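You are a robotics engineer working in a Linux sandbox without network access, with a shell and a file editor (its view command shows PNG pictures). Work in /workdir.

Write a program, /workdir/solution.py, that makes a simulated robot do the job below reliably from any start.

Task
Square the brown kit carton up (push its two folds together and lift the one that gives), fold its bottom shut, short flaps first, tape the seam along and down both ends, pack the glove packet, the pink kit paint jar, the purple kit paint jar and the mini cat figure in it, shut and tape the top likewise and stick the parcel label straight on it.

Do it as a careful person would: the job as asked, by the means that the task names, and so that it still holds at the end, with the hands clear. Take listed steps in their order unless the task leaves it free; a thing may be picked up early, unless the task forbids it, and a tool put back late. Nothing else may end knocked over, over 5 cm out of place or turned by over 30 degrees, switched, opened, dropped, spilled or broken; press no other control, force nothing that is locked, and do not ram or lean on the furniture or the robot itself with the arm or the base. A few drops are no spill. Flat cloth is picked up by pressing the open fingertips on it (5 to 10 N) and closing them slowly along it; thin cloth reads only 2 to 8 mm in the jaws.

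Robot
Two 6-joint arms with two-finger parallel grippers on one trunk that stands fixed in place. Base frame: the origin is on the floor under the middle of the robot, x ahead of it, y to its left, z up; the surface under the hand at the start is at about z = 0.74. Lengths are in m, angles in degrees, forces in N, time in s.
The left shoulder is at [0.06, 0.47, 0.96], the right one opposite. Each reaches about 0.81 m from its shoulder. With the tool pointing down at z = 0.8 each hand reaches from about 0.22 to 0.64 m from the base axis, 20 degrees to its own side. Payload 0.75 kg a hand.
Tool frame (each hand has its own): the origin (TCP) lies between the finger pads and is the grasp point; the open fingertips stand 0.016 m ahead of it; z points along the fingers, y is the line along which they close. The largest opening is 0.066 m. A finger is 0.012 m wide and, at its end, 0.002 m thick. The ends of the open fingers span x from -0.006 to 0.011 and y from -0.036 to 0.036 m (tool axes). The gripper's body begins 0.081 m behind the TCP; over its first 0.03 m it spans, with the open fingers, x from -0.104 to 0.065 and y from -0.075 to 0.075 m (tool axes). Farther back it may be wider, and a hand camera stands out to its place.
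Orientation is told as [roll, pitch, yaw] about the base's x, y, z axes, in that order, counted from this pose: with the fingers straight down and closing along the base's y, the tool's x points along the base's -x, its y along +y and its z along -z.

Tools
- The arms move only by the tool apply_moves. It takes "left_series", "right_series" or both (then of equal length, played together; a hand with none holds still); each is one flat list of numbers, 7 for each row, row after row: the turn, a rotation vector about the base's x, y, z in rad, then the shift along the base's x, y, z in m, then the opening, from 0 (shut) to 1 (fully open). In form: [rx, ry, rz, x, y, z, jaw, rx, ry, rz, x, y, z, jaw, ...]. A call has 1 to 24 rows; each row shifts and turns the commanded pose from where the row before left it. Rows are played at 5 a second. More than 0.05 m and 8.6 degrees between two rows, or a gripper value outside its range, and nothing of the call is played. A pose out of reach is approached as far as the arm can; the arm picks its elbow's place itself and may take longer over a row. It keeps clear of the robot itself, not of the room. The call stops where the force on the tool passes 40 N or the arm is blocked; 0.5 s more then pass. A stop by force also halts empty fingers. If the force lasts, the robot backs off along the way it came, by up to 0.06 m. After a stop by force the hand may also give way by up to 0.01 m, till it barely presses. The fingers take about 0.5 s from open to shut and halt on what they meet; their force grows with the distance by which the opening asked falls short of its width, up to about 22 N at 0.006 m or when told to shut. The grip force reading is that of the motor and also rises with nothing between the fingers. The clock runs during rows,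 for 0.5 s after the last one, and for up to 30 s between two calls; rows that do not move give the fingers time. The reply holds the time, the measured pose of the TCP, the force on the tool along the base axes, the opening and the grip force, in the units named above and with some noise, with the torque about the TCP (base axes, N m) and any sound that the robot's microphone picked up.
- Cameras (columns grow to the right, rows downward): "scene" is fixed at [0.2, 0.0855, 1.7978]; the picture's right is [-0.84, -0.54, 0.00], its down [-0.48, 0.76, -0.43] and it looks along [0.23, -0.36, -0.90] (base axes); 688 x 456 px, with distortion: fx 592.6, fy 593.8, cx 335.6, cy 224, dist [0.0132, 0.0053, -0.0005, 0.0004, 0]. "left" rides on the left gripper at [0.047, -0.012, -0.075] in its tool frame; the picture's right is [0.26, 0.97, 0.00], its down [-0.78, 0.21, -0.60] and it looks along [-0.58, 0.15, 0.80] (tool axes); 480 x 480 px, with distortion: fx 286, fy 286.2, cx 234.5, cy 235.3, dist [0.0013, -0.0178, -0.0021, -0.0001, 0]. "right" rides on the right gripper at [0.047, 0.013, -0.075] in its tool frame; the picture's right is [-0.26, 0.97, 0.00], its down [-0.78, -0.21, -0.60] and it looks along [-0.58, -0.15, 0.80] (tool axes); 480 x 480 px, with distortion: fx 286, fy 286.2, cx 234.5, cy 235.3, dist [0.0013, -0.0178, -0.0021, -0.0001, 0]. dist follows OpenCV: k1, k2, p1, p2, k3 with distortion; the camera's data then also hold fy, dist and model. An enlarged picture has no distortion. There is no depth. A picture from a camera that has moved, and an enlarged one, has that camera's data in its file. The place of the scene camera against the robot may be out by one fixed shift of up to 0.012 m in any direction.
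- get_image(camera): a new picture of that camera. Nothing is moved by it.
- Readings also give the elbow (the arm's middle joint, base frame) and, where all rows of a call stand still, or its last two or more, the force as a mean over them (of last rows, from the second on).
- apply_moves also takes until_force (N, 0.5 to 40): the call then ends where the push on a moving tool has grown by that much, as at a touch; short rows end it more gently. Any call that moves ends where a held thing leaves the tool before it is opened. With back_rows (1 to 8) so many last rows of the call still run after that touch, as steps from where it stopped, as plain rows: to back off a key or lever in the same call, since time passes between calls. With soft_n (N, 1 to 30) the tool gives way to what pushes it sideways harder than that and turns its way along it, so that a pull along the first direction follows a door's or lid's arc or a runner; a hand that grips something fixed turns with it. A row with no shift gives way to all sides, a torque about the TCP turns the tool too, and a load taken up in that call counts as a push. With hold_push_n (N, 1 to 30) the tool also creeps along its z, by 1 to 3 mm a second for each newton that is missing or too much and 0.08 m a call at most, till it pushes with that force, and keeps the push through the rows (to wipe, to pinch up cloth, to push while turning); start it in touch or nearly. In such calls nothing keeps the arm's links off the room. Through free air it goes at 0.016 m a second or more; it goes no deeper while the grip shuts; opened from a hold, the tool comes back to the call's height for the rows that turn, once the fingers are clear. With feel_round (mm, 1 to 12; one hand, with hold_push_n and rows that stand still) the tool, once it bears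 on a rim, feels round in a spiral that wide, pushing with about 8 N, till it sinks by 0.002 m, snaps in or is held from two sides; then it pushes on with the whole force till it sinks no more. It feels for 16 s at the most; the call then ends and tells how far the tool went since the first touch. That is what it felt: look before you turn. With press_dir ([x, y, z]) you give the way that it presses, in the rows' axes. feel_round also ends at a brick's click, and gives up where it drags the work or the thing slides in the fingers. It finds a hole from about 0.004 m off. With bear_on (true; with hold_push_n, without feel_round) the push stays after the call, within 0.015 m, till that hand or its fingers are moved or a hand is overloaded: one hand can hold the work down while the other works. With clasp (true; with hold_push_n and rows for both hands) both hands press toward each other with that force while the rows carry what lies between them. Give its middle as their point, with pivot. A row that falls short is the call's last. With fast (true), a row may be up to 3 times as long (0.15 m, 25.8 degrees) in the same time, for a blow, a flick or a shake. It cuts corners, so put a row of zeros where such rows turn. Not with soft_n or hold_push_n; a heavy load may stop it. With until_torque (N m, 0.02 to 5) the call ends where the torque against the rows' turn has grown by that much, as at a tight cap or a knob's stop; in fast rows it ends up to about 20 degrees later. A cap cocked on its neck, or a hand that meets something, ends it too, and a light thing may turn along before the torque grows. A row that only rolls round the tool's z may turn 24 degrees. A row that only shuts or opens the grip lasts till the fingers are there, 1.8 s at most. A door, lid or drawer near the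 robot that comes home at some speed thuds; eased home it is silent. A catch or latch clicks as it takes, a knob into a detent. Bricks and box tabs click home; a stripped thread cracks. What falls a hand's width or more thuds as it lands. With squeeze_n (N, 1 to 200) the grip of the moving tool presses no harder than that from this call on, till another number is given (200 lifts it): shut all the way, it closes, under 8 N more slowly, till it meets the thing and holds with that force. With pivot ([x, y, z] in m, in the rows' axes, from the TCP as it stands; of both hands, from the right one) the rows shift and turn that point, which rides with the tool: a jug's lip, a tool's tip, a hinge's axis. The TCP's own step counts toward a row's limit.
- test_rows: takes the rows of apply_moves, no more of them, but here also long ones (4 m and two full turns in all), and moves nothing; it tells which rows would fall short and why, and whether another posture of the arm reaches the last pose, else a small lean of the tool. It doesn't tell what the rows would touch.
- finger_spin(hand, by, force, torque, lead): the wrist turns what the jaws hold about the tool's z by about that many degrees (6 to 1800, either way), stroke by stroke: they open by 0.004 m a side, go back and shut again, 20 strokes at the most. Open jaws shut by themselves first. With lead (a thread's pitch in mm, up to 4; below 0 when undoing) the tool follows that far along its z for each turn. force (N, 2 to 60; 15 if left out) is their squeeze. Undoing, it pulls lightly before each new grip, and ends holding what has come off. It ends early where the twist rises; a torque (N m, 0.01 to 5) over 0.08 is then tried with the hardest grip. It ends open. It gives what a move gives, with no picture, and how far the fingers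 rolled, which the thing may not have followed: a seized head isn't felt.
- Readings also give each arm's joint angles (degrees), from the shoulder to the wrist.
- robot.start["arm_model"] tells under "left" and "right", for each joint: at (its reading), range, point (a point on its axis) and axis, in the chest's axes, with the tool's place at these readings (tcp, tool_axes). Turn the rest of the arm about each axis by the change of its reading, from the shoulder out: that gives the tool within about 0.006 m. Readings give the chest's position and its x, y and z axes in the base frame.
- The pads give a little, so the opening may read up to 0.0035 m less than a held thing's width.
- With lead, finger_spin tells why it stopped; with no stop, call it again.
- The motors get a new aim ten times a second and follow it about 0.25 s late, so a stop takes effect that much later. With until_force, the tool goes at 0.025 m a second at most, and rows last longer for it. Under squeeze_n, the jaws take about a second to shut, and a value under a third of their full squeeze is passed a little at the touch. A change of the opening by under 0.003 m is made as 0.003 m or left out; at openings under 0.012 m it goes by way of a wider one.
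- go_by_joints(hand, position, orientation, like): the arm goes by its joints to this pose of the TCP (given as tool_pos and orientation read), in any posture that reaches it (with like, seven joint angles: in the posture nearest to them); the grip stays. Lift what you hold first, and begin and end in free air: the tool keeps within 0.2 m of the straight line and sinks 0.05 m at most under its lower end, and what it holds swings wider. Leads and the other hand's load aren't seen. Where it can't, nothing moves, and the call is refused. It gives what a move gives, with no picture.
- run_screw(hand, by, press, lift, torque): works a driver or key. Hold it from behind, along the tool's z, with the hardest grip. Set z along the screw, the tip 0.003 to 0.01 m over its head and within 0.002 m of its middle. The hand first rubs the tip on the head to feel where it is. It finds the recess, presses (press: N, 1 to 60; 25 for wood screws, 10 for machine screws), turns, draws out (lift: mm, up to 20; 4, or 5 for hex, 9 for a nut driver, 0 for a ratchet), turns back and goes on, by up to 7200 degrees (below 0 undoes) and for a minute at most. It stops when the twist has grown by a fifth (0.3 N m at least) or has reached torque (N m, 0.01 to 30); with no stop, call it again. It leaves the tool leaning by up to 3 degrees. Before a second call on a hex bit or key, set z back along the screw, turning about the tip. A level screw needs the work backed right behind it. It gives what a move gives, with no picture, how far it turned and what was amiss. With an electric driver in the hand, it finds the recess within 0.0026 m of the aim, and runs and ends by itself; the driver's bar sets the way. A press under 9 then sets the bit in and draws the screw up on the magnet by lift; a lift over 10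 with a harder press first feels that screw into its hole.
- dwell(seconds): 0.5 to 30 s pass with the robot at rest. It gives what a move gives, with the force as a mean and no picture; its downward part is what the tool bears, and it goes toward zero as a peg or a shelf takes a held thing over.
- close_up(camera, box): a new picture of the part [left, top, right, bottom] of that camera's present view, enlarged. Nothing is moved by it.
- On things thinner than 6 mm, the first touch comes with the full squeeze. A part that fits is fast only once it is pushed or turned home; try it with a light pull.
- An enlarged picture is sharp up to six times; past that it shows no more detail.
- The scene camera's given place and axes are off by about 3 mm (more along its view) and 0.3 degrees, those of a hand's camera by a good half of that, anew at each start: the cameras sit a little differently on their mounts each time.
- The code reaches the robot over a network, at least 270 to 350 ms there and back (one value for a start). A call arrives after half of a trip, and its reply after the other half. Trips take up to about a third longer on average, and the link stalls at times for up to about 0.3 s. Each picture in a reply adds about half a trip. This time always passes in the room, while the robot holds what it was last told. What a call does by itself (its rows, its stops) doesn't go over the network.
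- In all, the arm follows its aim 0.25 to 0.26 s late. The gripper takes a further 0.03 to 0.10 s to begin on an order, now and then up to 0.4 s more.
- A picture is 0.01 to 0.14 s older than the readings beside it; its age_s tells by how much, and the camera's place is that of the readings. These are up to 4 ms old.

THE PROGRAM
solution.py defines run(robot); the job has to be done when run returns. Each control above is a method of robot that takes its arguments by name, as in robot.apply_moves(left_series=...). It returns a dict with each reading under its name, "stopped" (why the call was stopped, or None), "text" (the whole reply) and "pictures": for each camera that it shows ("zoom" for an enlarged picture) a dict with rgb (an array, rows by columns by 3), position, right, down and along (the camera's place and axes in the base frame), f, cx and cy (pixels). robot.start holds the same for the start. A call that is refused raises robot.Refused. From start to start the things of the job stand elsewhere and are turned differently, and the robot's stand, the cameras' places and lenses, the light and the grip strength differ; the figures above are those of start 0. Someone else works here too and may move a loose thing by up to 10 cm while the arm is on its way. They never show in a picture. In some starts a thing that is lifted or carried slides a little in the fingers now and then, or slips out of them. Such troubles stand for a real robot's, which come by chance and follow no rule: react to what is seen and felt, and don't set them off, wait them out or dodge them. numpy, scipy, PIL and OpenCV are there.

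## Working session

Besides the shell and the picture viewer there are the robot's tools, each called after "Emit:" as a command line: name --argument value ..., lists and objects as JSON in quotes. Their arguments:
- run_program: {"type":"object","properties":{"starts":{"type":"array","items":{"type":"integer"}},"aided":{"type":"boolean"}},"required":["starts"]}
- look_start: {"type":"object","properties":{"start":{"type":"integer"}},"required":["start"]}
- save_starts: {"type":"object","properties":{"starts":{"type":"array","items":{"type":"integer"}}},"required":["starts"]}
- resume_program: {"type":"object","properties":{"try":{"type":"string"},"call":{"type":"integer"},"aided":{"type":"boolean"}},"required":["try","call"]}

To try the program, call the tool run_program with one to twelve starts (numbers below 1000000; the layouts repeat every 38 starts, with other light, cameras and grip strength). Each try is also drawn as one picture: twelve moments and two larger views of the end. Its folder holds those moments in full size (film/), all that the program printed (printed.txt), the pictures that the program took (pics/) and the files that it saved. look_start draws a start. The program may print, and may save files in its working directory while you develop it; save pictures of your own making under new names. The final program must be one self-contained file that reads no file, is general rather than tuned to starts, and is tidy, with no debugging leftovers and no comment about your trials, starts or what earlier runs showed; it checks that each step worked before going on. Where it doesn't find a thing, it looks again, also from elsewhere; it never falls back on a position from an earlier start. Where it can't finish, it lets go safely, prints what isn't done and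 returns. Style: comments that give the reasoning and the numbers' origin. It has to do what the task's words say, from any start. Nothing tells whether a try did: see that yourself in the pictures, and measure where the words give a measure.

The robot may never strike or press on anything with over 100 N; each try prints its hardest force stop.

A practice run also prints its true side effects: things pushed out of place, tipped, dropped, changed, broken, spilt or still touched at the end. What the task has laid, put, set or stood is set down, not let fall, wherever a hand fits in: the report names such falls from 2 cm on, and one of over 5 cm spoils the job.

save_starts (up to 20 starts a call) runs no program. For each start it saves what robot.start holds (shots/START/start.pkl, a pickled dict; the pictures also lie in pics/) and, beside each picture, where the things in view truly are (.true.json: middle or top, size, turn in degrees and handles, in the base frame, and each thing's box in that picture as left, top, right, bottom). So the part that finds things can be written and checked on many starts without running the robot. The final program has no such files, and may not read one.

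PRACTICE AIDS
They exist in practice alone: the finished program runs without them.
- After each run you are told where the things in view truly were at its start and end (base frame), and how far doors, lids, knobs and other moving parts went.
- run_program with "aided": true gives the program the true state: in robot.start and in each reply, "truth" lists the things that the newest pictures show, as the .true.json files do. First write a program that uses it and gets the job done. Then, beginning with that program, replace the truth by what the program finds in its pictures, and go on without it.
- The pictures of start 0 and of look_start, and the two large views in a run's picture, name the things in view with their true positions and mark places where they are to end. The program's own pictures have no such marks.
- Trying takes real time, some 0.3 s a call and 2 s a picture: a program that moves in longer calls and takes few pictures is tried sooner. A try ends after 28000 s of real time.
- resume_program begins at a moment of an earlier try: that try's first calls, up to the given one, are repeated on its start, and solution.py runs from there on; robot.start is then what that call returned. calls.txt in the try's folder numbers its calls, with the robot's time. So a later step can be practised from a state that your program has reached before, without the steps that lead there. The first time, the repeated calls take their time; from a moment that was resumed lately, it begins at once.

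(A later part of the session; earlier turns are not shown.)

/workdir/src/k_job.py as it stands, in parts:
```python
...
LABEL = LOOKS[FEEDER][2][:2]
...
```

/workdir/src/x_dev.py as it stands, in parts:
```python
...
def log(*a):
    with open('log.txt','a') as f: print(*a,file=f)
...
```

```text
truly, at the start (base frame, m): brown kit carton middle [0.474, -0.105, 0.742], turned -90.0 degrees; glove packet middle [0.44, 0.348, 0.753], turned 91.0 degrees; brown kit carton inside top [0.429, -0.105, 0.818], turned -90.0 degrees; kit paint jar middle [0.566, 0.042, 0.765], turned 7.0 degrees; kit paint jar middle [0.497, 0.235, 0.765], turned 35.0 degrees; mini cat figure middle [0.352, 0.304, 0.778], turned -99.0 degrees; parcel label middle [0.594, 0.195, 0.815], turned -90.0 degrees; brown kit carton left bottom flap middle [0.389, -0.07, 0.748], turned to 0.0 degrees (shut 90.0, open 0.0); brown kit carton front bottom flap middle [0.385, -0.105, 0.742], turned to 0.0 degrees (shut 90.0, open 0.0); label feeder middle [0.62, 0.195, 0.777], turned -90.0 degrees; brown kit carton back bottom flap middle [0.385, -0.255, 0.751], turned to 0.0 degrees (shut 90.0, open 0.0); brown kit carton left wall middle [0.474, -0.07, 0.748], turned to 2.0 degrees (shut 90.0, open 0.0); brown kit carton back wall middle [0.474, -0.255, 0.751], turned to 178.0 degrees (shut 90.0, open 0.0); brown kit carton left top flap middle [0.559, -0.07, 0.748], turned to 0.0 degrees (shut 90.0, open 0.0)
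truly, at the end (base frame, m): brown kit carton middle [0.305, -0.169, 0.792], turned 124.0 degrees; mini cat figure middle [0.372, -0.13, 0.782], turned -48.0 degrees; parcel label middle [0.396, -0.104, 0.845], turned -145.0 degrees; brown kit carton left top flap middle [0.406, -0.185, 0.838], turned to 91.4 degrees (shut 90.0, open 0.0); brown kit carton front top flap middle [0.336, -0.148, 0.843], turned to 90.3 degrees (shut 90.0, open 0.0); brown kit carton left wall middle [0.429, -0.216, 0.792], turned to 87.4 degrees (shut 90.0, open 0.0); red tape gun middle [0.493, -0.523, 0.769], turned 13.0 degrees; brown kit carton right wall middle [0.303, -0.031, 0.792], turned to 87.4 degrees (shut 90.0, open 0.0); brown kit carton right top flap middle [0.326, -0.062, 0.839], turned to 90.2 degrees (shut 90.0, open 0.0); brown kit carton back top flap middle [0.396, -0.099, 0.843], turned to 90.3 degrees (shut 90.0, open 0.0); label feeder middle [0.62, 0.195, 0.777], turned -90.0 degrees; brown kit carton back wall middle [0.428, -0.077, 0.792], turned to 92.6 degrees (shut 90.0, open 0.0)
truly, parts that move: brown kit carton left bottom flap turns from 90 (shut) to 0 (open) degrees: 0 at the start, 0 to 153.2 on the way, 89.7 at the end; brown kit carton front bottom flap turns from 90 (shut) to 0 (open) degrees: 0 at the start, -3.7 to 90.4 on the way, 90 at the end; brown kit carton back bottom flap turns from 90 (shut) to 0 (open) degrees: 0 at the start, -8.7 to 90.4 on the way, 90 at the end; brown kit carton left wall turns from 90 (shut) to 0 (open) degrees: 2 at the start, 2 to 135 on the way, 87.4 at the end; brown kit carton back wall turns from 90 (shut) to 0 (open) degrees: 178 at the start, 45 to 178 on the way, 92.6 at the end; brown kit carton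 left top flap turns from 90 (shut) to 0 (open) degrees: 0 at the start, -1.5 to 151.6 on the way, 91.4 at the end; brown kit carton back top flap turns from 90 (shut) to 0 (open) degrees: 0 at the start, -101.7 to 90.4 on the way, 90.3 at the end; brown kit carton front top flap turns from 90 (shut) to 0 (open) degrees: 0 at the start, -101.6 to 90.3 on the way, 90.3 at the end

start 37: the program ran to its end; ended at 2089 s after 1140 calls; force stops 0; side effects: none; picture: runs/121_start37/film.png
truly, at the start (base frame, m): brown kit carton middle [0.406, -0.257, 0.742], turned -56.0 degrees; glove packet middle [0.417, 0.078, 0.753], turned -22.0 degrees; brown kit carton inside top [0.369, -0.282, 0.818], turned -56.0 degrees; kit paint jar middle [0.564, -0.084, 0.765], turned -109.0 degrees; kit paint jar middle [0.435, -0.036, 0.765], turned 28.0 degrees; mini cat figure middle [0.317, 0.328, 0.778], turned -75.0 degrees; parcel label middle [0.594, 0.123, 0.815], turned -54.0 degrees; brown kit carton left wall middle [0.386, -0.228, 0.748], turned to 2.0 degrees (shut 90.0, open 0.0); brown kit carton left bottom flap middle [0.316, -0.276, 0.748], turned to 0.0 degrees (shut 90.0, open 0.0); brown kit carton left top flap middle [0.456, -0.18, 0.748], turned to 0.0 degrees (shut 90.0, open 0.0); brown kit carton front bottom flap middle [0.332, -0.307, 0.742], turned to 0.0 degrees (shut 90.0, open 0.0); brown kit carton front top flap middle [0.479, -0.207, 0.742], turned to 0.0 degrees (shut 90.0, open 0.0); brown kit carton back wall middle [0.49, -0.381, 0.751], turned to 178.0 degrees (shut 90.0, open 0.0); label feeder middle [0.615, 0.138, 0.777], turned -54.0 degrees; brown kit carton back bottom flap middle [0.417, -0.431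, 0.751], turned to 0.0 degrees (shut 90.0, open 0.0); brown kit carton back top flap middle [0.563, -0.331, 0.751], turned to 0.0 degrees (shut 90.0, open 0.0)
truly, at the end (base frame, m): brown kit carton middle [0.287, -0.152, 0.792], turned 113.0 degrees; mini cat figure middle [0.36, -0.123, 0.782], turned -68.0 degrees; parcel label middle [0.388, -0.107, 0.845], turned -157.0 degrees; brown kit carton left top flap middle [0.383, -0.188, 0.837], turned to 92.8 degrees (shut 90.0, open 0.0); brown kit carton left wall middle [0.4, -0.223, 0.792], turned to 87.4 degrees (shut 90.0, open 0.0); brown kit carton front top flap middle [0.322, -0.137, 0.843], turned to 90.3 degrees (shut 90.0, open 0.0); brown kit carton right wall middle [0.314, -0.016, 0.792], turned to 87.4 degrees (shut 90.0, open 0.0); brown kit carton right top flap middle [0.33, -0.051, 0.839], turned to 90.0 degrees (shut 90.0, open 0.0); brown kit carton back top flap middle [0.391, -0.102, 0.843], turned to 90.3 degrees (shut 90.0, open 0.0); brown kit carton back wall middle [0.426, -0.087, 0.792], turned to 92.6 degrees (shut 90.0, open 0.0); red tape gun middle [0.551, -0.642, 0.769], turned 42.0 degrees; label feeder middle [0.615, 0.138, 0.777], turned -54.0 degrees
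truly, parts that move: brown kit carton left wall turns from 90 (shut) to 0 (open) degrees: 2 at the start, 2 to 135 on the way, 87.4 at the end; brown kit carton left bottom flap turns from 90 (shut) to 0 (open) degrees: 0 at the start, 0 to 152.8 on the way, 89.7 at the end; brown kit carton left top flap turns from 90 (shut) to 0 (open) degrees: 0 at the start, -0.8 to 154.8 on the way, 92.8 at the end; brown kit carton front bottom flap turns from 90 (shut) to 0 (open) degrees: 0 at the start, -2 to 90.4 on the way, 90 at the end; brown kit carton front top flap turns from 90 (shut) to 0 (open) degrees: 0 at the start, -101.8 to 90.4 on the way, 90.3 at the end; brown kit carton back wall turns from 90 (shut) to 0 (open) degrees: 178 at the start, 45 to 178 on the way, 92.6 at the end; brown kit carton back bottom flap turns from 90 (shut) to 0 (open) degrees: 0 at the start, -7.5 to 90.5 on the way, 90 at the end; brown kit carton back top flap turns from 90 (shut) to 0 (open) degrees: 0 at the start, -100.7 to 90.3 on the way, 90.3 at the end

start 14: the program ran to its end; ended at 2130 s after 1181 calls; force stops 0; side effects: none; picture: runs/121_start14/film.png
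truly, at the start (base frame, m): brown kit carton middle [0.474, -0.205, 0.742], turned -90.0 degrees; glove packet middle [0.331, -0.039, 0.753], turned 128.0 degrees; brown kit carton inside top [0.429, -0.205, 0.818], turned -90.0 degrees; kit paint jar middle [0.524, -0.02, 0.765], turned -102.0 degrees; kit paint jar middle [0.45, 0.169, 0.765], turned 29.0 degrees; mini cat figure middle [0.309, 0.1, 0.778], turned 25.0 degrees; parcel label middle [0.594, 0.095, 0.815], turned -90.0 degrees; brown kit carton left bottom flap middle [0.389, -0.17, 0.748], turned to 0.0 degrees (shut 90.0, open 0.0); brown kit carton front bottom flap middle [0.385, -0.205, 0.742], turned to 0.0 degrees (shut 90.0, open 0.0); label feeder middle [0.62, 0.095, 0.777], turned -90.0 degrees; brown kit carton left wall middle [0.474, -0.17, 0.748], turned to 2.0 degrees (shut 90.0, open 0.0); brown kit carton back bottom flap middle [0.385, -0.355, 0.751], turned to 0.0 degrees (shut 90.0, open 0.0); brown kit carton right bottom flap middle [0.389, -0.39, 0.744], turned to -0.0 degrees (shut 90.0, open 0.0); brown kit carton left top flap middle [0.559, -0.17, 0.748], turned to 0.0 degrees (shut 90.0, open 0.0); brown kit carton back wall middle [0.474, -0.355, 0.751], turned to 178.0 degrees (shut 90.0, open 0.0); brown kit carton front top flap middle [0.563, -0.205, 0.742], turned to 0.0 degrees (shut 90.0, open 0.0)
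truly, at the end (base frame, m): brown kit carton middle [0.297, -0.155, 0.792], turned 120.0 degrees; mini cat figure middle [0.372, -0.117, 0.782], turned 121.0 degrees; parcel label middle [0.389, -0.099, 0.845], turned -151.0 degrees; brown kit carton right wall middle [0.307, -0.017, 0.792], turned to 87.4 degrees (shut 90.0, open 0.0); brown kit carton right top flap middle [0.327, -0.05, 0.838], turned to 91.3 degrees (shut 90.0, open 0.0); brown kit carton back top flap middle [0.394, -0.092, 0.843], turned to 90.3 degrees (shut 90.0, open 0.0); red tape gun middle [0.493, -0.618, 0.769], turned 22.0 degrees; brown kit carton back wall middle [0.428, -0.074, 0.792], turned to 92.6 degrees (shut 90.0, open 0.0)
truly, parts that move: brown kit carton left bottom flap turns from 90 (shut) to 0 (open) degrees: 0 at the start, -0.1 to 151.5 on the way, 89.7 at the end; brown kit carton front bottom flap turns from 90 (shut) to 0 (open) degrees: 0 at the start, -1.6 to 90.5 on the way, 90 at the end; brown kit carton left wall turns from 90 (shut) to 0 (open) degrees: 2 at the start, 2 to 135 on the way, 87.4 at the end; brown kit carton back bottom flap turns from 90 (shut) to 0 (open) degrees: 0 at the start, -8.6 to 90.5 on the way, 90 at the end; brown kit carton right bottom flap turns from 90 (shut) to 0 (open) degrees: -0 at the start, -0 to 156.3 on the way, 89.7 at the end; brown kit carton left top flap turns from 90 (shut) to 0 (open) degrees: 0 at the start, -4 to 154.7 on the way, 93.1 at the end; brown kit carton back wall turns from 90 (shut) to 0 (open) degrees: 178 at the start, 45 to 178 on the way, 92.6 at the end; brown kit carton front top flap turns from 90 (shut) to 0 (open) degrees: 0 at the start, -101.7 to 90.4 on the way, 90.3 at the end

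start 15: the program ran to its end; ended at 1948 s after 1059 calls; force stops 0; side effects: none; picture: runs/121_start15/film.png
truly, at the start (base frame, m): brown kit carton middle [0.443, -0.274, 0.742], turned -100.0 degrees; glove packet middle [0.524, 0.24, 0.753], turned -35.0 degrees; brown kit carton inside top [0.399, -0.266, 0.818], turned -100.0 degrees; kit paint jar middle [0.543, -0.066, 0.765], turned -164.0 degrees; kit paint jar middle [0.409, -0.051, 0.765], turned 119.0 degrees; mini cat figure middle [0.633, -0.126, 0.778], turned -2.0 degrees; parcel label middle [0.598, 0.078, 0.815], turned -114.0 degrees; brown kit carton left bottom flap middle [0.365, -0.225, 0.748], turned to 0.0 degrees (shut 90.0, open 0.0); brown kit carton front bottom flap middle [0.355, -0.259, 0.742], turned to 0.0 degrees (shut 90.0, open 0.0); brown kit carton left wall middle [0.449, -0.239, 0.748], turned to 2.0 degrees (shut 90.0, open 0.0); label feeder middle [0.621, 0.067, 0.777], turned -114.0 degrees; brown kit carton back bottom flap middle [0.33, -0.406, 0.751], turned to 0.0 degrees (shut 90.0, open 0.0); brown kit carton left top flap middle [0.533, -0.253, 0.748], turned to 0.0 degrees (shut 90.0, open 0.0); brown kit carton back wall middle [0.417, -0.421, 0.751], turned to 178.0 degrees (shut 90.0, open 0.0); brown kit carton front top flap middle [0.53, -0.289, 0.742], turned to 0.0 degrees (shut 90.0, open 0.0); brown kit carton back top flap middle [0.505, -0.436, 0.751], turned to 0.0 degrees (shut 90.0, open 0.0)
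truly, at the end (base frame, m): brown kit carton middle [0.29, -0.151, 0.792], turned 114.0 degrees; mini cat figure middle [0.358, -0.119, 0.782], turned -55.0 degrees; parcel label middle [0.392, -0.106, 0.845], turned -155.0 degrees; brown kit carton left top flap middle [0.388, -0.184, 0.837], turned to 92.7 degrees (shut 90.0, open 0.0); brown kit carton left wall middle [0.405, -0.218, 0.792], turned to 87.4 degrees (shut 90.0, open 0.0); brown kit carton front top flap middle [0.325, -0.135, 0.843], turned to 90.3 degrees (shut 90.0, open 0.0); brown kit carton right wall middle [0.313, -0.014, 0.792], turned to 87.4 degrees (shut 90.0, open 0.0); brown kit carton right top flap middle [0.33, -0.049, 0.838], turned to 91.9 degrees (shut 90.0, open 0.0); brown kit carton back top flap middle [0.393, -0.098, 0.843], turned to 90.4 degrees (shut 90.0, open 0.0); red tape gun middle [0.533, -0.627, 0.769], turned 21.0 degrees; brown kit carton back wall middle [0.428, -0.082, 0.792], turned to 92.5 degrees (shut 90.0, open 0.0)
truly, parts that move: brown kit carton left bottom flap turns from 90 (shut) to 0 (open) degrees: 0 at the start, 0 to 155 on the way, 89.8 at the end; brown kit carton front bottom flap turns from 90 (shut) to 0 (open) degrees: 0 at the start, -0.9 to 90.5 on the way, 90 at the end; brown kit carton left wall turns from 90 (shut) to 0 (open) degrees: 2 at the start, 2 to 135 on the way, 87.4 at the end; brown kit carton back bottom flap turns from 90 (shut) to 0 (open) degrees: 0 at the start, -7.7 to 90.4 on the way, 90 at the end; brown kit carton left top flap turns from 90 (shut) to 0 (open) degrees: 0 at the start, -2 to 154.7 on the way, 92.7 at the end; brown kit carton back wall turns from 90 (shut) to 0 (open) degrees: 178 at the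 start, 45 to 178 on the way, 92.5 at the end; brown kit carton front top flap turns from 90 (shut) to 0 (open) degrees: 0 at the start, -98.9 to 90.4 on the way, 90.3 at the end; brown kit carton back top flap turns from 90 (shut) to 0 (open) degrees: 0 at the start, -101.2 to 90.4 on the way, 90.4 at the end

start 30: the program ran to its end; ended at 2047 s after 1051 calls; force stops 0; side effects: pk cat on the floor; picture: runs/121_start30/film.png
truly, at the start (base frame, m): brown kit carton middle [0.443, -0.301, 0.742], turned -104.0 degrees; glove packet middle [0.321, 0.128, 0.753], turned -11.0 degrees; brown kit carton inside top [0.4, -0.29, 0.818], turned -104.0 degrees; kit paint jar middle [0.33, -0.113, 0.765], turned -42.0 degrees; kit paint jar middle [0.531, 0.176, 0.765], turned -106.0 degrees; mini cat figure middle [0.515, -0.133, 0.778], turned -91.0 degrees; parcel label middle [0.474, 0.006, 0.815], turned -58.0 degrees; label feeder middle [0.496, 0.02, 0.777], turned -58.0 degrees; brown kit carton back wall middle [0.405, -0.446, 0.751], turned to 178.0 degrees (shut 90.0, open 0.0); brown kit carton left wall middle [0.452, -0.267, 0.748], turned to 2.0 degrees (shut 90.0, open 0.0); brown kit carton back bottom flap middle [0.319, -0.424, 0.751], turned to 0.0 degrees (shut 90.0, open 0.0); brown kit carton front bottom flap middle [0.357, -0.278, 0.742], turned to 0.0 degrees (shut 90.0, open 0.0); brown kit carton left bottom flap middle [0.369, -0.245, 0.748], turned to 0.0 degrees (shut 90.0, open 0.0); brown kit carton back top flap middle [0.491, -0.468, 0.751], turned to 0.0 degrees (shut 90.0, open 0.0); brown kit carton front top flap middle [0.529, -0.323, 0.742], turned to 0.0 degrees (shut 90.0, open 0.0); brown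 kit carton left top flap middle [0.534, -0.288, 0.748], turned to 0.0 degrees (shut 90.0, open 0.0)
truly, at the end (base frame, m): brown kit carton middle [0.391, -0.032, 0.792], turned -89.0 degrees; glove packet middle [0.328, -0.079, 0.762], turned 0.0 degrees; brown kit carton inside top [0.315, -0.034, 0.748], turned -89.0 degrees; kit paint jar middle [0.361, -0.024, 0.769], turned 59.0 degrees; kit paint jar middle [0.27, -0.023, 0.769], turned 75.0 degrees; parcel label middle [0.393, 0.182, 0.815], turned -57.0 degrees; brown kit carton left top flap middle [0.313, 0.078, 0.877], turned to -0.2 degrees (shut 90.0, open 0.0); label feeder middle [0.415, 0.196, 0.777], turned -57.0 degrees; brown kit carton left wall middle [0.313, 0.077, 0.792], turned to 89.4 degrees (shut 90.0, open 0.0); brown kit carton right top flap middle [0.317, -0.145, 0.877], turned to 1.4 degrees (shut 90.0, open 0.0); brown kit carton back top flap middle [0.205, -0.037, 0.863], turned to -58.1 degrees (shut 90.0, open 0.0); brown kit carton left bottom flap middle [0.314, 0.039, 0.747], turned to 92.8 degrees (shut 90.0, open 0.0); brown kit carton right wall middle [0.316, -0.146, 0.792], turned to 89.4 degrees (shut 90.0, open 0.0); brown kit carton front top flap middle [0.424, -0.032, 0.862], turned to -59.5 degrees (shut 90.0, open 0.0); brown kit carton back wall middle [0.238, -0.036, 0.792], turned to 90.6 degrees (shut 90.0, open 0.0); brown kit carton back bottom flap middle [0.276, -0.036, 0.742], turned to 90.4 degrees (shut 90.0, open 0.0)
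truly, parts that move: brown kit carton back wall turns from 90 (shut) to 0 (open) degrees: 178 at the start, 45 to 178 on the way, 90.6 at the end; brown kit carton left wall turns from 90 (shut) to 0 (open) degrees: 2 at the start, 2 to 135 on the way, 89.4 at the end; brown kit carton back bottom flap turns from 90 (shut) to 0 (open) degrees: 0 at the start, -7.8 to 90.6 on the way, 90.4 at the end; brown kit carton front bottom flap turns from 90 (shut) to 0 (open) degrees: 0 at the start, -1.4 to 90.7 on the way, 90.5 at the end; brown kit carton left bottom flap turns from 90 (shut) to 0 (open) degrees: 0 at the start, 0 to 160.1 on the way, 92.8 at the end; brown kit carton back top flap turns from 90 (shut) to 0 (open) degrees: 0 at the start, -98.6 to 7.1 on the way, -58.1 at the end; brown kit carton front top flap turns from 90 (shut) to 0 (open) degrees: 0 at the start, -100.7 to 5.2 on the way, -59.5 at the end; brown kit carton left top flap turns from 90 (shut) to 0 (open) degrees: 0 at the start, -0.7 to 0 on the way, -0.2 at the end

start 6: the program ran to its end; ended at 1763 s after 973 calls; force stops 0; side effects: none; picture: runs/121_start6/film.png
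truly, at the start (base frame, m): brown kit carton middle [0.396, -0.014, 0.742], turned -108.0 degrees; glove packet middle [0.352, 0.351, 0.753], turned 67.0 degrees; brown kit carton inside top [0.354, -0.001, 0.818], turned -108.0 degrees; kit paint jar middle [0.338, 0.231, 0.765], turned 96.0 degrees; kit paint jar middle [0.474, 0.252, 0.765], turned -142.0 degrees; mini cat figure middle [0.442, 0.174, 0.778], turned -100.0 degrees; parcel label middle [0.602, 0.171, 0.815], turned -111.0 degrees; brown kit carton left wall middle [0.407, 0.019, 0.748], turned to 2.0 degrees (shut 90.0, open 0.0); brown kit carton front bottom flap middle [0.311, 0.013, 0.742], turned to 0.0 degrees (shut 90.0, open 0.0); brown kit carton back wall middle [0.351, -0.157, 0.751], turned to 178.0 degrees (shut 90.0, open 0.0); brown kit carton left bottom flap middle [0.326, 0.045, 0.748], turned to 0.0 degrees (shut 90.0, open 0.0); brown kit carton back bottom flap middle [0.266, -0.13, 0.751], turned to 0.0 degrees (shut 90.0, open 0.0); brown kit carton front top flap middle [0.481, -0.041, 0.742], turned to 0.0 degrees (shut 90.0, open 0.0); brown kit carton left top flap middle [0.488, -0.006, 0.748], turned to 0.0 degrees (shut 90.0, open 0.0); brown kit carton back top flap middle [0.435, -0.184, 0.751], turned to 0.0 degrees (shut 90.0, open 0.0); label feeder middle [0.627, 0.162, 0.777], turned -111.0 degrees
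truly, at the end (base frame, m): brown kit carton middle [0.297, -0.173, 0.792], turned 128.0 degrees; mini cat figure middle [0.356, -0.129, 0.782], turned -47.0 degrees; parcel label middle [0.381, -0.102, 0.845], turned -142.0 degrees; brown kit carton left top flap middle [0.4, -0.182, 0.839], turned to 90.3 degrees (shut 90.0, open 0.0); brown kit carton front top flap middle [0.327, -0.149, 0.843], turned to 90.3 degrees (shut 90.0, open 0.0); red tape gun middle [0.468, -0.521, 0.769], turned 10.0 degrees; brown kit carton left wall middle [0.424, -0.212, 0.792], turned to 87.4 degrees (shut 90.0, open 0.0); brown kit carton right wall middle [0.288, -0.035, 0.792], turned to 87.4 degrees (shut 90.0, open 0.0); brown kit carton right top flap middle [0.312, -0.064, 0.838], turned to 92.2 degrees (shut 90.0, open 0.0); brown kit carton back top flap middle [0.385, -0.097, 0.843], turned to 90.3 degrees (shut 90.0, open 0.0); brown kit carton back wall middle [0.415, -0.074, 0.792], turned to 92.6 degrees (shut 90.0, open 0.0); label feeder middle [0.627, 0.162, 0.777], turned -111.0 degrees
truly, parts that move: brown kit carton left wall turns from 90 (shut) to 0 (open) degrees: 2 at the start, 2 to 135 on the way, 87.4 at the end; brown kit carton front bottom flap turns from 90 (shut) to 0 (open) degrees: 0 at the start, -1.2 to 90.5 on the way, 90 at the end; brown kit carton back wall turns from 90 (shut) to 0 (open) degrees: 178 at the start, 45 to 178 on the way, 92.6 at the end; brown kit carton left bottom flap turns from 90 (shut) to 0 (open) degrees: 0 at the start, -0.6 to 157.6 on the way, 92 at the end; brown kit carton back bottom flap turns from 90 (shut) to 0 (open) degrees: 0 at the start, -10.2 to 90.4 on the way, 90 at the end; brown kit carton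 front top flap turns from 90 (shut) to 0 (open) degrees: 0 at the start, -104.1 to 90.4 on the way, 90.3 at the end; brown kit carton left top flap turns from 90 (shut) to 0 (open) degrees: 0 at the start, -2 to 148 on the way, 90.3 at the end; brown kit carton back top flap turns from 90 (shut) to 0 (open) degrees: 0 at the start, -99.4 to 90.4 on the way, 90.3 at the end

start 41: the program ran to its end; ended at 1754 s after 925 calls; force stops 0; side effects: none; picture: runs/121_start41/film.png
truly, at the start (base frame, m): brown kit carton middle [0.443, -0.247, 0.742], turned -85.0 degrees; glove packet middle [0.301, -0.063, 0.753], turned -104.0 degrees; brown kit carton inside top [0.398, -0.251, 0.818], turned -85.0 degrees; kit paint jar middle [0.382, -0.05, 0.765], turned 103.0 degrees; kit paint jar middle [0.455, 0.175, 0.765], turned -64.0 degrees; mini cat figure middle [0.351, 0.068, 0.778], turned -15.0 degrees; parcel label middle [0.515, -0.009, 0.815], turned -78.0 degrees; brown kit carton back wall middle [0.457, -0.396, 0.751], turned to 178.0 degrees (shut 90.0, open 0.0); brown kit carton back bottom flap middle [0.368, -0.405, 0.751], turned to 0.0 degrees (shut 90.0, open 0.0); brown kit carton right wall middle [0.46, -0.432, 0.744], turned to 2.0 degrees (shut 90.0, open 0.0); brown kit carton right bottom flap middle [0.375, -0.439, 0.744], turned to -0.0 degrees (shut 90.0, open 0.0); brown kit carton back top flap middle [0.545, -0.388, 0.751], turned to 0.0 degrees (shut 90.0, open 0.0); brown kit carton front bottom flap middle [0.354, -0.255, 0.742], turned to 0.0 degrees (shut 90.0, open 0.0); brown kit carton right top flap middle [0.545, -0.423, 0.744], turned to -0.0 degrees (shut 90.0, open 0.0); brown kit carton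 left wall middle [0.439, -0.212, 0.748], turned to 2.0 degrees (shut 90.0, open 0.0); brown kit carton left bottom flap middle [0.355, -0.22, 0.748], turned to 0.0 degrees (shut 90.0, open 0.0)
truly, at the end (base frame, m): mini cat figure middle [0.361, -0.112, 0.782], turned -62.0 degrees; parcel label middle [0.502, 0.092, 0.815], turned -80.0 degrees; brown kit carton left top flap middle [0.323, -0.052, 0.837], turned to 93.0 degrees (shut 90.0, open 0.0); label feeder middle [0.528, 0.096, 0.777], turned -80.0 degrees; brown kit carton front top flap middle [0.395, -0.087, 0.843], turned to 90.4 degrees (shut 90.0, open 0.0)
truly, parts that move: brown kit carton back wall turns from 90 (shut) to 0 (open) degrees: 178 at the start, 45 to 178 on the way, 92.6 at the end; brown kit carton back bottom flap turns from 90 (shut) to 0 (open) degrees: 0 at the start, -6.3 to 90.4 on the way, 90 at the end; brown kit carton right wall turns from 90 (shut) to 0 (open) degrees: 2 at the start, 2 to 135 on the way, 87.4 at the end; brown kit carton right bottom flap turns from 90 (shut) to 0 (open) degrees: -0 at the start, -0 to 152.1 on the way, 89.7 at the end; brown kit carton back top flap turns from 90 (shut) to 0 (open) degrees: 0 at the start, -101.4 to 90.5 on the way, 90.5 at the end; brown kit carton front bottom flap turns from 90 (shut) to 0 (open) degrees: 0 at the start, -1.1 to 90.4 on the way, 90 at the end; brown kit carton right top flap turns from 90 (shut) to 0 (open) degrees: -0 at the start, -3.6 to 160.1 on the way, 96.6 at the end; brown kit carton left wall turns from 90 (shut) to 0 (open) degrees: 2 at the start, 2 to 135 on the way, 87.4 at the end

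start 55: the program ran to its end; ended at 2053 s after 1125 calls; force stops 1, the hardest at 40 N; side effects: none; picture: runs/121_start55/film.png
truly, at the start (base frame, m): brown kit carton middle [0.402, -0.195, 0.742], turned -78.0 degrees; glove packet middle [0.402, 0.042, 0.753], turned 52.0 degrees; brown kit carton inside top [0.359, -0.204, 0.818], turned -78.0 degrees; kit paint jar middle [0.351, 0.228, 0.765], turned 155.0 degrees; kit paint jar middle [0.304, 0.112, 0.765], turned -158.0 degrees; mini cat figure middle [0.479, 0.254, 0.778], turned -74.0 degrees; parcel label middle [0.527, 0.053, 0.815], turned -61.0 degrees; label feeder middle [0.549, 0.065, 0.777], turned -61.0 degrees; brown kit carton left bottom flap middle [0.312, -0.178, 0.748], turned to 0.0 degrees (shut 90.0, open 0.0); brown kit carton front bottom flap middle [0.315, -0.213, 0.742], turned to 0.0 degrees (shut 90.0, open 0.0); brown kit carton left wall middle [0.395, -0.16, 0.748], turned to 2.0 degrees (shut 90.0, open 0.0); brown kit carton left top flap middle [0.478, -0.143, 0.748], turned to 0.0 degrees (shut 90.0, open 0.0); brown kit carton back bottom flap middle [0.346, -0.36, 0.751], turned to 0.0 degrees (shut 90.0, open 0.0); brown kit carton front top flap middle [0.489, -0.177, 0.742], turned to 0.0 degrees (shut 90.0, open 0.0); brown kit carton back wall middle [0.433, -0.341, 0.751], turned to 178.0 degrees (shut 90.0, open 0.0); brown kit carton back top flap middle [0.52, -0.323, 0.751], turned to 0.0 degrees (shut 90.0, open 0.0)
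truly, at the end (base frame, m): brown kit carton middle [0.291, -0.156, 0.792], turned 113.0 degrees; mini cat figure middle [0.363, -0.125, 0.782], turned 115.0 degrees; parcel label middle [0.393, -0.11, 0.845], turned -157.0 degrees; brown kit carton left top flap middle [0.388, -0.191, 0.837], turned to 93.6 degrees (shut 90.0, open 0.0); brown kit carton left wall middle [0.404, -0.225, 0.792], turned to 87.4 degrees (shut 90.0, open 0.0); brown kit carton front top flap middle [0.326, -0.14, 0.843], turned to 90.3 degrees (shut 90.0, open 0.0); red tape gun middle [0.484, -0.515, 0.769], turned 19.0 degrees; brown kit carton right wall middle [0.315, -0.019, 0.792], turned to 87.4 degrees (shut 90.0, open 0.0); brown kit carton right top flap middle [0.332, -0.054, 0.838], turned to 92.3 degrees (shut 90.0, open 0.0); brown kit carton back top flap middle [0.394, -0.104, 0.843], turned to 90.4 degrees (shut 90.0, open 0.0); label feeder middle [0.546, 0.075, 0.777], turned -63.0 degrees; brown kit carton back wall middle [0.429, -0.089, 0.792], turned to 92.6 degrees (shut 90.0, open 0.0)
truly, parts that move: brown kit carton left bottom flap turns from 90 (shut) to 0 (open) degrees: 0 at the start, 0 to 153 on the way, 89.7 at the end; brown kit carton front bottom flap turns from 90 (shut) to 0 (open) degrees: 0 at the start, -1.3 to 90.4 on the way, 90 at the end; brown kit carton left wall turns from 90 (shut) to 0 (open) degrees: 2 at the start, 2 to 135 on the way, 87.4 at the end; brown kit carton left top flap turns from 90 (shut) to 0 (open) degrees: 0 at the start, -0.8 to 155 on the way, 93.6 at the end; brown kit carton back bottom flap turns from 90 (shut) to 0 (open) degrees: 0 at the start, -14.2 to 90.5 on the way, 90 at the end; brown kit carton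 front top flap turns from 90 (shut) to 0 (open) degrees: 0 at the start, -100.7 to 90.4 on the way, 90.3 at the end; brown kit carton back wall turns from 90 (shut) to 0 (open) degrees: 178 at the start, 45 to 178 on the way, 92.6 at the end; brown kit carton back top flap turns from 90 (shut) to 0 (open) degrees: 0 at the start, -100 to 90.4 on the way, 90.4 at the end

start 66: the program ran to its end; ended at 1858 s after 998 calls; force stops 0; side effects: none; picture: runs/121_start66/film.png
truly, at the start (base frame, m): brown kit carton middle [0.383, -0.104, 0.742], turned -55.0 degrees; glove packet middle [0.408, 0.203, 0.753], turned 128.0 degrees; brown kit carton inside top [0.346, -0.129, 0.818], turned -55.0 degrees; kit paint jar middle [0.544, 0.03, 0.765], turned -162.0 degrees; kit paint jar middle [0.431, 0.341, 0.765], turned -88.0 degrees; mini cat figure middle [0.505, 0.353, 0.778], turned -16.0 degrees; parcel label middle [0.512, 0.186, 0.815], turned -96.0 degrees; brown kit carton left bottom flap middle [0.293, -0.123, 0.748], turned to 0.0 degrees (shut 90.0, open 0.0); brown kit carton left wall middle [0.363, -0.075, 0.748], turned to 2.0 degrees (shut 90.0, open 0.0); brown kit carton front bottom flap middle [0.309, -0.155, 0.742], turned to 0.0 degrees (shut 90.0, open 0.0); brown kit carton left top flap middle [0.433, -0.027, 0.748], turned to 0.0 degrees (shut 90.0, open 0.0); brown kit carton front top flap middle [0.456, -0.054, 0.742], turned to 0.0 degrees (shut 90.0, open 0.0); brown kit carton back bottom flap middle [0.395, -0.278, 0.751], turned to 0.0 degrees (shut 90.0, open 0.0); brown kit carton back wall middle [0.468, -0.228, 0.751], turned to 178.0 degrees (shut 90.0, open 0.0); brown kit carton back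 top flap middle [0.541, -0.177, 0.751], turned to 0.0 degrees (shut 90.0, open 0.0); label feeder middle [0.538, 0.183, 0.777], turned -96.0 degrees
truly, at the end (base frame, m): brown kit carton middle [0.29, -0.153, 0.792], turned 113.0 degrees; mini cat figure middle [0.362, -0.125, 0.782], turned 112.0 degrees; parcel label middle [0.39, -0.104, 0.845], turned -158.0 degrees; brown kit carton left top flap middle [0.387, -0.188, 0.838], turned to 91.7 degrees (shut 90.0, open 0.0); red tape gun middle [0.444, -0.44, 0.769], turned 11.0 degrees; brown kit carton left wall middle [0.403, -0.223, 0.792], turned to 87.4 degrees (shut 90.0, open 0.0); brown kit carton front top flap middle [0.325, -0.138, 0.843], turned to 90.3 degrees (shut 90.0, open 0.0); label feeder middle [0.538, 0.183, 0.777], turned -96.0 degrees; brown kit carton right wall middle [0.316, -0.017, 0.792], turned to 87.4 degrees (shut 90.0, open 0.0); brown kit carton right top flap middle [0.332, -0.051, 0.839], turned to 90.4 degrees (shut 90.0, open 0.0); brown kit carton back top flap middle [0.394, -0.102, 0.843], turned to 90.3 degrees (shut 90.0, open 0.0); brown kit carton back wall middle [0.429, -0.087, 0.792], turned to 92.6 degrees (shut 90.0, open 0.0)
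truly, parts that move: brown kit carton left bottom flap turns from 90 (shut) to 0 (open) degrees: 0 at the start, 0 to 150.1 on the way, 89.7 at the end; brown kit carton left wall turns from 90 (shut) to 0 (open) degrees: 2 at the start, 2 to 135 on the way, 87.4 at the end; brown kit carton front bottom flap turns from 90 (shut) to 0 (open) degrees: 0 at the start, -1.3 to 90.4 on the way, 90 at the end; brown kit carton left top flap turns from 90 (shut) to 0 (open) degrees: 0 at the start, -1.4 to 152.2 on the way, 91.7 at the end; brown kit carton front top flap turns from 90 (shut) to 0 (open) degrees: 0 at the start, -101.5 to 90.4 on the way, 90.3 at the end; brown kit carton back bottom flap turns from 90 (shut) to 0 (open) degrees: 0 at the start, -13.5 to 90.4 on the way, 90 at the end; brown kit carton back wall turns from 90 (shut) to 0 (open) degrees: 178 at the start, 45 to 178 on the way, 92.6 at the end; brown kit carton back top flap turns from 90 (shut) to 0 (open) degrees: 0 at the start, -101.5 to 90.4 on the way, 90.3 at the end
```

```bash
cd /workdir; cat > dev/ov.sh <<'EOF'
for d in runs/$1_start*; do echo "== $(basename $d) $(tail -1 $d/cks.txt)"; grep -E 'TROUBLE|ERROR|RETRY|!!|AGAIN|LABEL|WRONG|pushed|carry|ROOM' $d/log.txt | cut -c1-${2:-200}; done
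EOF
sh dev/ov.sh 121
```

```text
== 121_start14 put_back 1181 2129
644 AGAIN cat figure [368, 378, 778] [-4, -1, -1]
644 carry left cat  False [326, -30, 781] lean 8
980 RETRY Trying again, as the tape does not stick to the end of the carton. step>tape>tape>tape_up
1060 RETRY Trying again, as the tape does not stick to the end of the carton. step>tape>tape>tape_up
1181 LABEL ([0, -30, 2], -1, 0)
== 121_start15 put_back 1059 1947
992 !!  row 8 (right ): the held thing left the tool seal>tape_end>insist>return_gun>travel
993 RETRY Trying again, as the tape gun has slipped out of the fingers. step>return_gun>check_gun
1009 AGAIN tape gun [583, -600, 769] [-1, 1, 2]
1059 LABEL ([-4, -34, 2], 1, 0)
== 121_start30 flip 681 1230
35 ROOM (0.19, 0)
112 AGAIN cat figure [285, 21, 778] [2, -1, -1]
112 carry left cat  False [532, 330, 778] lean 0
167 pushed [1, 20, 0] -3
371 !!  row 3 (right ): the held thing left the tool seal>tape_end>insist>take_gun>shift
437 RETRY Trying again, as the tape does not stick to the seam. step>tape>tape>tape_seam
792 AGAIN cat figure [533, 327, 756] [2, -1, 7]
792 carry left cat  False [317, -28, 781] lean 8
808 !!  ['heard: thud'] fill>pack>carry>release>grip
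809 !!  ['heard: thud'] fill>pack>carry>release>shift
887 AGAIN cat figure [507, 185, 778] ?
887 carry left cat  False [317, -28, 781] lean 8
974 AGAIN cat figure [460, 130, 778] ?
974 carry left cat  False [328, 330, 778] lean 0
1050 AGAIN cat figure [419, 111, 778] ?
1050 carry left cat  False [328, 330, 778] lean 8
TROUBLE fill Trouble('the cat figure cannot be put in') fill>pack>pack 
== 121_start31 survey 35 68
35 ROOM (0.035, 0)
TROUBLE make_room Trouble('the left hand cannot reach [ 0.49 -0.06  0.85]') make_room>clear_table>carry>carry>pick>move>move 
== 121_start32 shut_top 806 1557
50 AGAIN pink jar [556, -30, 765] [-1, 1]
50 carry left pink False [328, 330, 765] lean 44
TROUBLE seal_top Trouble('the carton is not to be seen as it should stand') seal_top>seal>tape_end>insist>find_box>find_box 
== 121_start34 put_back 970 1760
970 LABEL ([4, -32, 2], 0, 0)
== 121_start35 put_back 951 1760
577 AGAIN cat figure [348, 306, 778] [2, -3, -7]
577 carry left cat  False [326, -29, 781] lean 8
951 LABEL ([-1, -35, 2], 1, 0)
== 121_start37 put_back 1140 2088
143 !!  ["left  out of reach: row 1 (row 1: the arm would meet the robot's body; short by 0.005 m and 0.0 degrees)"] square_up>insist>bring_flat>slide>lower
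485 !!  row 3 (right ): the held thing left the tool seal>tape_end>insist>take_gun>shift
733 AGAIN cat figure [316, 325, 778] [0, -2, 0]
733 carry left cat  False [319, -33, 781] lean 8
1053 !!  row 24 (right ): the held thing left the tool seal>tape_end>insist>return_gun>travel
1054 RETRY Trying again, as the tape gun has slipped out of the fingers. step>return_gun>check_gun
1070 AGAIN tape gun [571, -429, 769] [0, 0, 2]
1140 LABEL ([0, -34, 1], 0, 0)
== 121_start41 shut_top 788 1512
35 ROOM (0.1, 0)
137 pushed [-1, 7, 0] -1
701 AGAIN cat figure [409, 375, 778] [2, -2, 7]
701 carry left cat  False [314, -31, 781] lean 0
TROUBLE seal_top Trouble('the carton is not to be seen as it should stand') seal_top>seal>tape_end>insist>find_box>find_box 
== 121_start55 put_back 1125 2053
88 AGAIN cat figure [483, 252, 778] [4, -2, -1]
89 ROOM (0.035, 0.1)
144 pushed [-6, 1, 0] -2
278 !!  row 2 (left ) at 40 N  shut_bottom>insist>begin_bottom>fold>bend>trace
732 AGAIN cat figure [482, 253, 778] [3, -3, -1]
732 carry left cat  False [315, -31, 781] lean 8
1085 LABEL ([-2, -36, 1], 0, 0)
1105 pushed [-1, -2, 0] -2
== 121_start6 put_back 973 1762
531 carry left glov False [330, -83, 766] lean 8
534 carry left glov False [330, -83, 766] lean 8
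973 LABEL ([2, -33, 2], 0, 0)
== 121_start66 put_back 998 1857
35 ROOM (0, 0.1)
974 LABEL ([3, -34, 1], -1, 0)
```

```bash
cd /workdir && cat src/h_pack.py
```

```text
# ---------------------------------------------------------------- packing
# The short flaps sweep through both ends of the carton when they are pressed in. Only the flat
# packet may lie there; the jars and the cat stand in a row across the middle. The packet goes
# in tilted by 15 degrees, which keeps the hand's rail off the short flap above it.

FLOOR = -HEIGHT - 0.0005  # in the middle; the short flaps raise it by a board at the ends
# The places are those for a packet at the near end; the row keeps 9 mm away from it.
PLACES = {
    PACKET: [pose((0.046, y, FLOOR + BOARD + 0.0195), rot(Y, -15) @ rot(Z, 90)) for y in (0.012, -0.012)],
    PINK: [pose((-0.009, 0.047, FLOOR + 0.025), rot(Z, yaw)) for yaw in (90, 70, 110)],
    PURPLE: [pose((-0.009, -0.047, FLOOR + 0.025), rot(Z, yaw)) for yaw in (90, 70, 110)],
    CAT: [pose((-0.004, 0, FLOOR + 0.0385))]}
# How far over its middle each is held, and the squeeze in N; the packet is of thin card.
HOLDS = {PACKET: (0.013, 7), PINK: (0.019, 14), PURPLE: (0.019, 14), CAT: (0.0275, 10)}
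PARKED = 0.17  # the work on the carton stays to the right of this y


class Packer(Folder):
    def plan_carry(self, side, name, goals, exact):
        """The tool's poses at both ends and the goal, for the best way to bring a thing to one of
        these goals; None if there is none. Only the packet has to be gripped in one direction."""
        frame, size, boxes = self.places[name], SIZES[name], self.around([name])
        yaws = (0, 180) if name == PACKET or name == CAT and exact else range(0, 360, 10)
        leans = (0, 8, -8, 16, -16, 24, -24) + (34, -34, 44, -44, 54, -54, 62, -62) * (not exact)
        turns = (0, 180) if exact else range(0, 360, 30)
        if any(map(toppled, goals)):
            yaws, turns, leans = (90, 270), (90, 270), (90, -90, 105, -105, 75, -75, 120, -120)
        elif toppled(frame):  # the hand takes it aslant and leans the other way to stand it up
            yaws, leans = (90, 270), (45, -45, 35, -35, 55, -55, 65, -65) * (not exact)
        picks = [frame @ pose(R=rot(Z, yaw)) for yaw in yaws]
        puts = [goal @ pose(R=rot(Z, turn)) for goal in goals for turn in turns]
        plans = []
        for lean in leans:
            way, height = rot(Y, lean) @ -Z, HOLDS[name][0]
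            spot = (height - 0.01) * Z - 0.009 * way if toppled(frame) else (height + (1e-4 * abs(lean) if abs(lean) < 50 else -0.004)) * Z
            hold = tool(spot, way, Y)
            rate = lambda frames, rise, width: self.rate(side, [[shifted(K @ hold, rise * Z), K @ hold] for K in frames], boxes, width)
            room, pick = rate(picks, 0.07, OPENING if len(yaws) > 2 else min(size[1] + 0.018, OPENING))
            if room > 0.003:
                room_there, put = rate(puts, 0.1, size[1] + 0.008)
                if room_there > 0.003:
                    goal = puts[put] @ inv(picks[pick]) @ frame
                    plans.append((min(room, room_there, 0.0095) - 1e-4 * abs(lean), picks[pick] @ hold, puts[put] @ hold, goal))
                    if min(room, room_there) >= 0.0095:
                        break
        return max(plans, key=lambda plan: plan[0])[1:] if plans else None

    def descend(self, side, T, speed=0.08):
        """Goes straight to T from a settled pose, and tells whether nothing was in the way."""
        free = self.move({side: T}, speed=speed) and norm(self.arms[side].lag) < 0.009
        if free:
            self.settle(side, tries=2)
        return free

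    def pick(self, side, name, T):
        """Takes a thing with the tool at T, as corrected by a last look, and tells whether it has it."""
        arm, size = self.arms[side], SIZES[name]
        self.travel(side, shifted(T, 0.07 * Z), self.around(), OPENING if size[1] > 0.04 else 0.056)
        self.settle(side)
        correction = self.check_place(side, name)
        if correction is None or arm.joints_for(correction @ T, 0.002) is None or arm.joints_for(shifted(correction @ T, 0.07 * Z), 0.002) is None:
            return False
        T = correction @ T
        self.move({side: shifted(T, 0.045 * Z)})
        self.settle(side)
        if self.descend(side, T):
            self.grip(side, 0, rest=3, squeeze_n=HOLDS[name][1])
            if abs(arm.width - size[1]) < 0.011 and self.shift(side, 0.07 * Z) and arm.width > 0.02:
                arm.load = at(inv(T) @ self.places.pop(name), box_points(size))
                return True
        self.release(side, OPENING)
        self.find_again(name)
        return False

    def rise_clear(self, side):
        """Lifts the load over its neighbours, as the arm sags when it sets out sideways."""
        arm = self.arms[side]
        heights = [(self.room(side, self.around()).clearance(q), rise) for rise in (0, 0.02, 0.04)
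                   for q in [arm.joints_for(shifted(arm.goal, rise * Z), 0.002)] if q is not None]
        rise = max(heights, key=lambda height: min(height[0], 0.025) - 0.1 * height[1], default=(0, 0))[1]
        return not rise or self.shift(side, rise * Z)

    def release(self, side, width):
        """The fingers open wide only when they are over the neighbours, before the hand goes up."""
        arm = self.arms[side]
        arm.load = np.zeros((0, 3))
        self.grip(side, min(arm.width + 0.011, width), rest=2)
        self.shift(side, 0.007 * Z)
        self.grip(side, width)
        self.shift(side, 0.11 * Z if arm.goal[2, 3] < 0.83 else 0.03 * Z)

    def carry(self, side, name, plan, aside=0 * X):
        """Tries to bring a thing to its goal, and tells whether it was set down there. Where
        something is in the way, it tries again that much aside."""
        arm, start, (pick, put, goal) = self.arms[side], self.places[name], plan
        if not self.pick(side, name, pick):
            return False
        above = shifted(put, (0.115 if self.boxed(goal) else 0.06) * Z)
        try:
            held = self.rise_clear(side) and self.travel(side, above, self.around())
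        except Trouble:  # it goes back to where it came from
            held, above, put, goal = True, arm.goal, pick, start
        if held:
            for k in range(3):
                self.settle(side)
                held = self.descend(side, shifted(put, k * aside + 0.01 * Z))
                if held or arm.width < 0.02 or k == 2:
                    break
                self.move({side: shifted(above, (k + 1) * aside)}, speed=0.08)
            held = held and self.move({side: shifted(put, k * aside - 0.001 * Z)}, speed=0.03)
        held = held and arm.width > 0.02
        self.places[name] = goal if held and toppled(goal) else standing(
            *(goal if held else arm.tcp)[:2, 3], TABLE + SIZES[name][2] / 2, heading(goal[:3, 0]) * (name in (PACKET, CAT)))
        self.release(side, min(max(arm.width, 0.03) + 0.02, OPENING))
        if not held:
            self.find_again(name)
        return held

    def boxed(self, frame):
        return isinstance(self.box, Box) and (np.abs(at(inv(self.box.frame), frame[:3, 3]))[:2] < (LENGTH / 2, WIDTH / 2)).all()

    def plan_parking(self, side, name, reserved=()):
        """A way to a spot that lies on the table and leaves a finger's room round the thing: on the
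        left, or for the right hand in the middle, from where the left one takes it on."""
        xs = np.arange(0.28, 0.61, 0.012)
        xs, ys = (xs, np.arange(0.45, PARKED + 0.005, -0.012)) if side == 'left' else (xs[:9:2], np.arange(0.04, -0.09, -0.02))
        frame, others, reach = self.places[name], self.around([name]) + list(reserved), max(SIZES[name][:2]) / 2
        spots = [pose((x, y, TABLE + SIZES[name][2] / 2)) for y in ys for x in xs
                 if min(x - self.front, self.left_edge - y) > reach + 0.014
                 and gap(vec(x, y, TABLE + 0.005)[None], others) > reach + 0.028]
        if not toppled(frame):
            return self.plan_carry(side, name, spots[:5], False)
        # A toppled cat may be stood up where it lies. Where the hand can't get at its head for that, it is
        # first laid elsewhere, across the left arm's reach.
        here = [pose((*frame[:2, 3], TABLE + SIZES[name][2] / 2))] * (not self.boxed(frame))
        lying = [standing(*spot[:2], TABLE + SIZES[name][1] / 2, heading(spot - SHOULDER['left']) + turn) @ pose(R=CAT_RESTS[1])
                 for spot in (spot[:3, 3] for spot in spots) if gap(spot[None], others) > 0.07 for turn in (20, 160)]
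        return self.plan_carry(side, name, spots[:4] + here, False) or self.plan_carry(side, name, lying[:10], False)

    def clear_table(self, reserved):
        """Parks the things to pack on the left, out of the carton's way and clear of these boxes."""
        def in_way(name):
            return self.places[name][1, 3] < PARKED or gap(at(self.places[name], box_points(SIZES[name])), reserved) < 0.015

        for _ in range(16):
            names = sorted(filter(in_way, HOLDS), key=lambda name: -self.places[name][1, 3])
            plans = ((side, name, self.plan_parking(side, name, reserved)) for side in HANDS for name in (names if side == 'left' else names[::-1]))
            side, name, plan = next((choice for choice in plans if choice[2]), (None,) * 3)
            if not names:
                return
            if plan is None:
                break
            self.carry(side, name, plan)
            if side == 'right' or self.places[name][1, 3] < PARKED:
                self.go_home(side)
        raise Trouble('the table cannot be cleared for the carton')

    def pack(self):
        ends = [self.box.frame @ pose(R=rot(Z, turn)) for turn in (180, 0)]
        for name, places in PLACES.items():
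            for _ in range(7):
                # What can't be gripped as it has to go in is first put where it can. What has
                # slipped into the carton is taken up again, as it may lie in the flaps' way.
                plan = (self.plan_carry('left', name, [end @ place for end in ends for place in places], True)
                        or self.plan_parking('left', name))
                if plan is None or self.carry('left', name, plan, -0.004 * ends[0][:3, 0]) and self.boxed(self.places[name]):
                    break
            if not self.boxed(self.places[name]):
                raise Trouble(f'the {name} cannot be put in')
            ends = [max(ends, key=lambda end: at(inv(end), self.places[name][:3, 3])[0])]
            del self.places[name]
```

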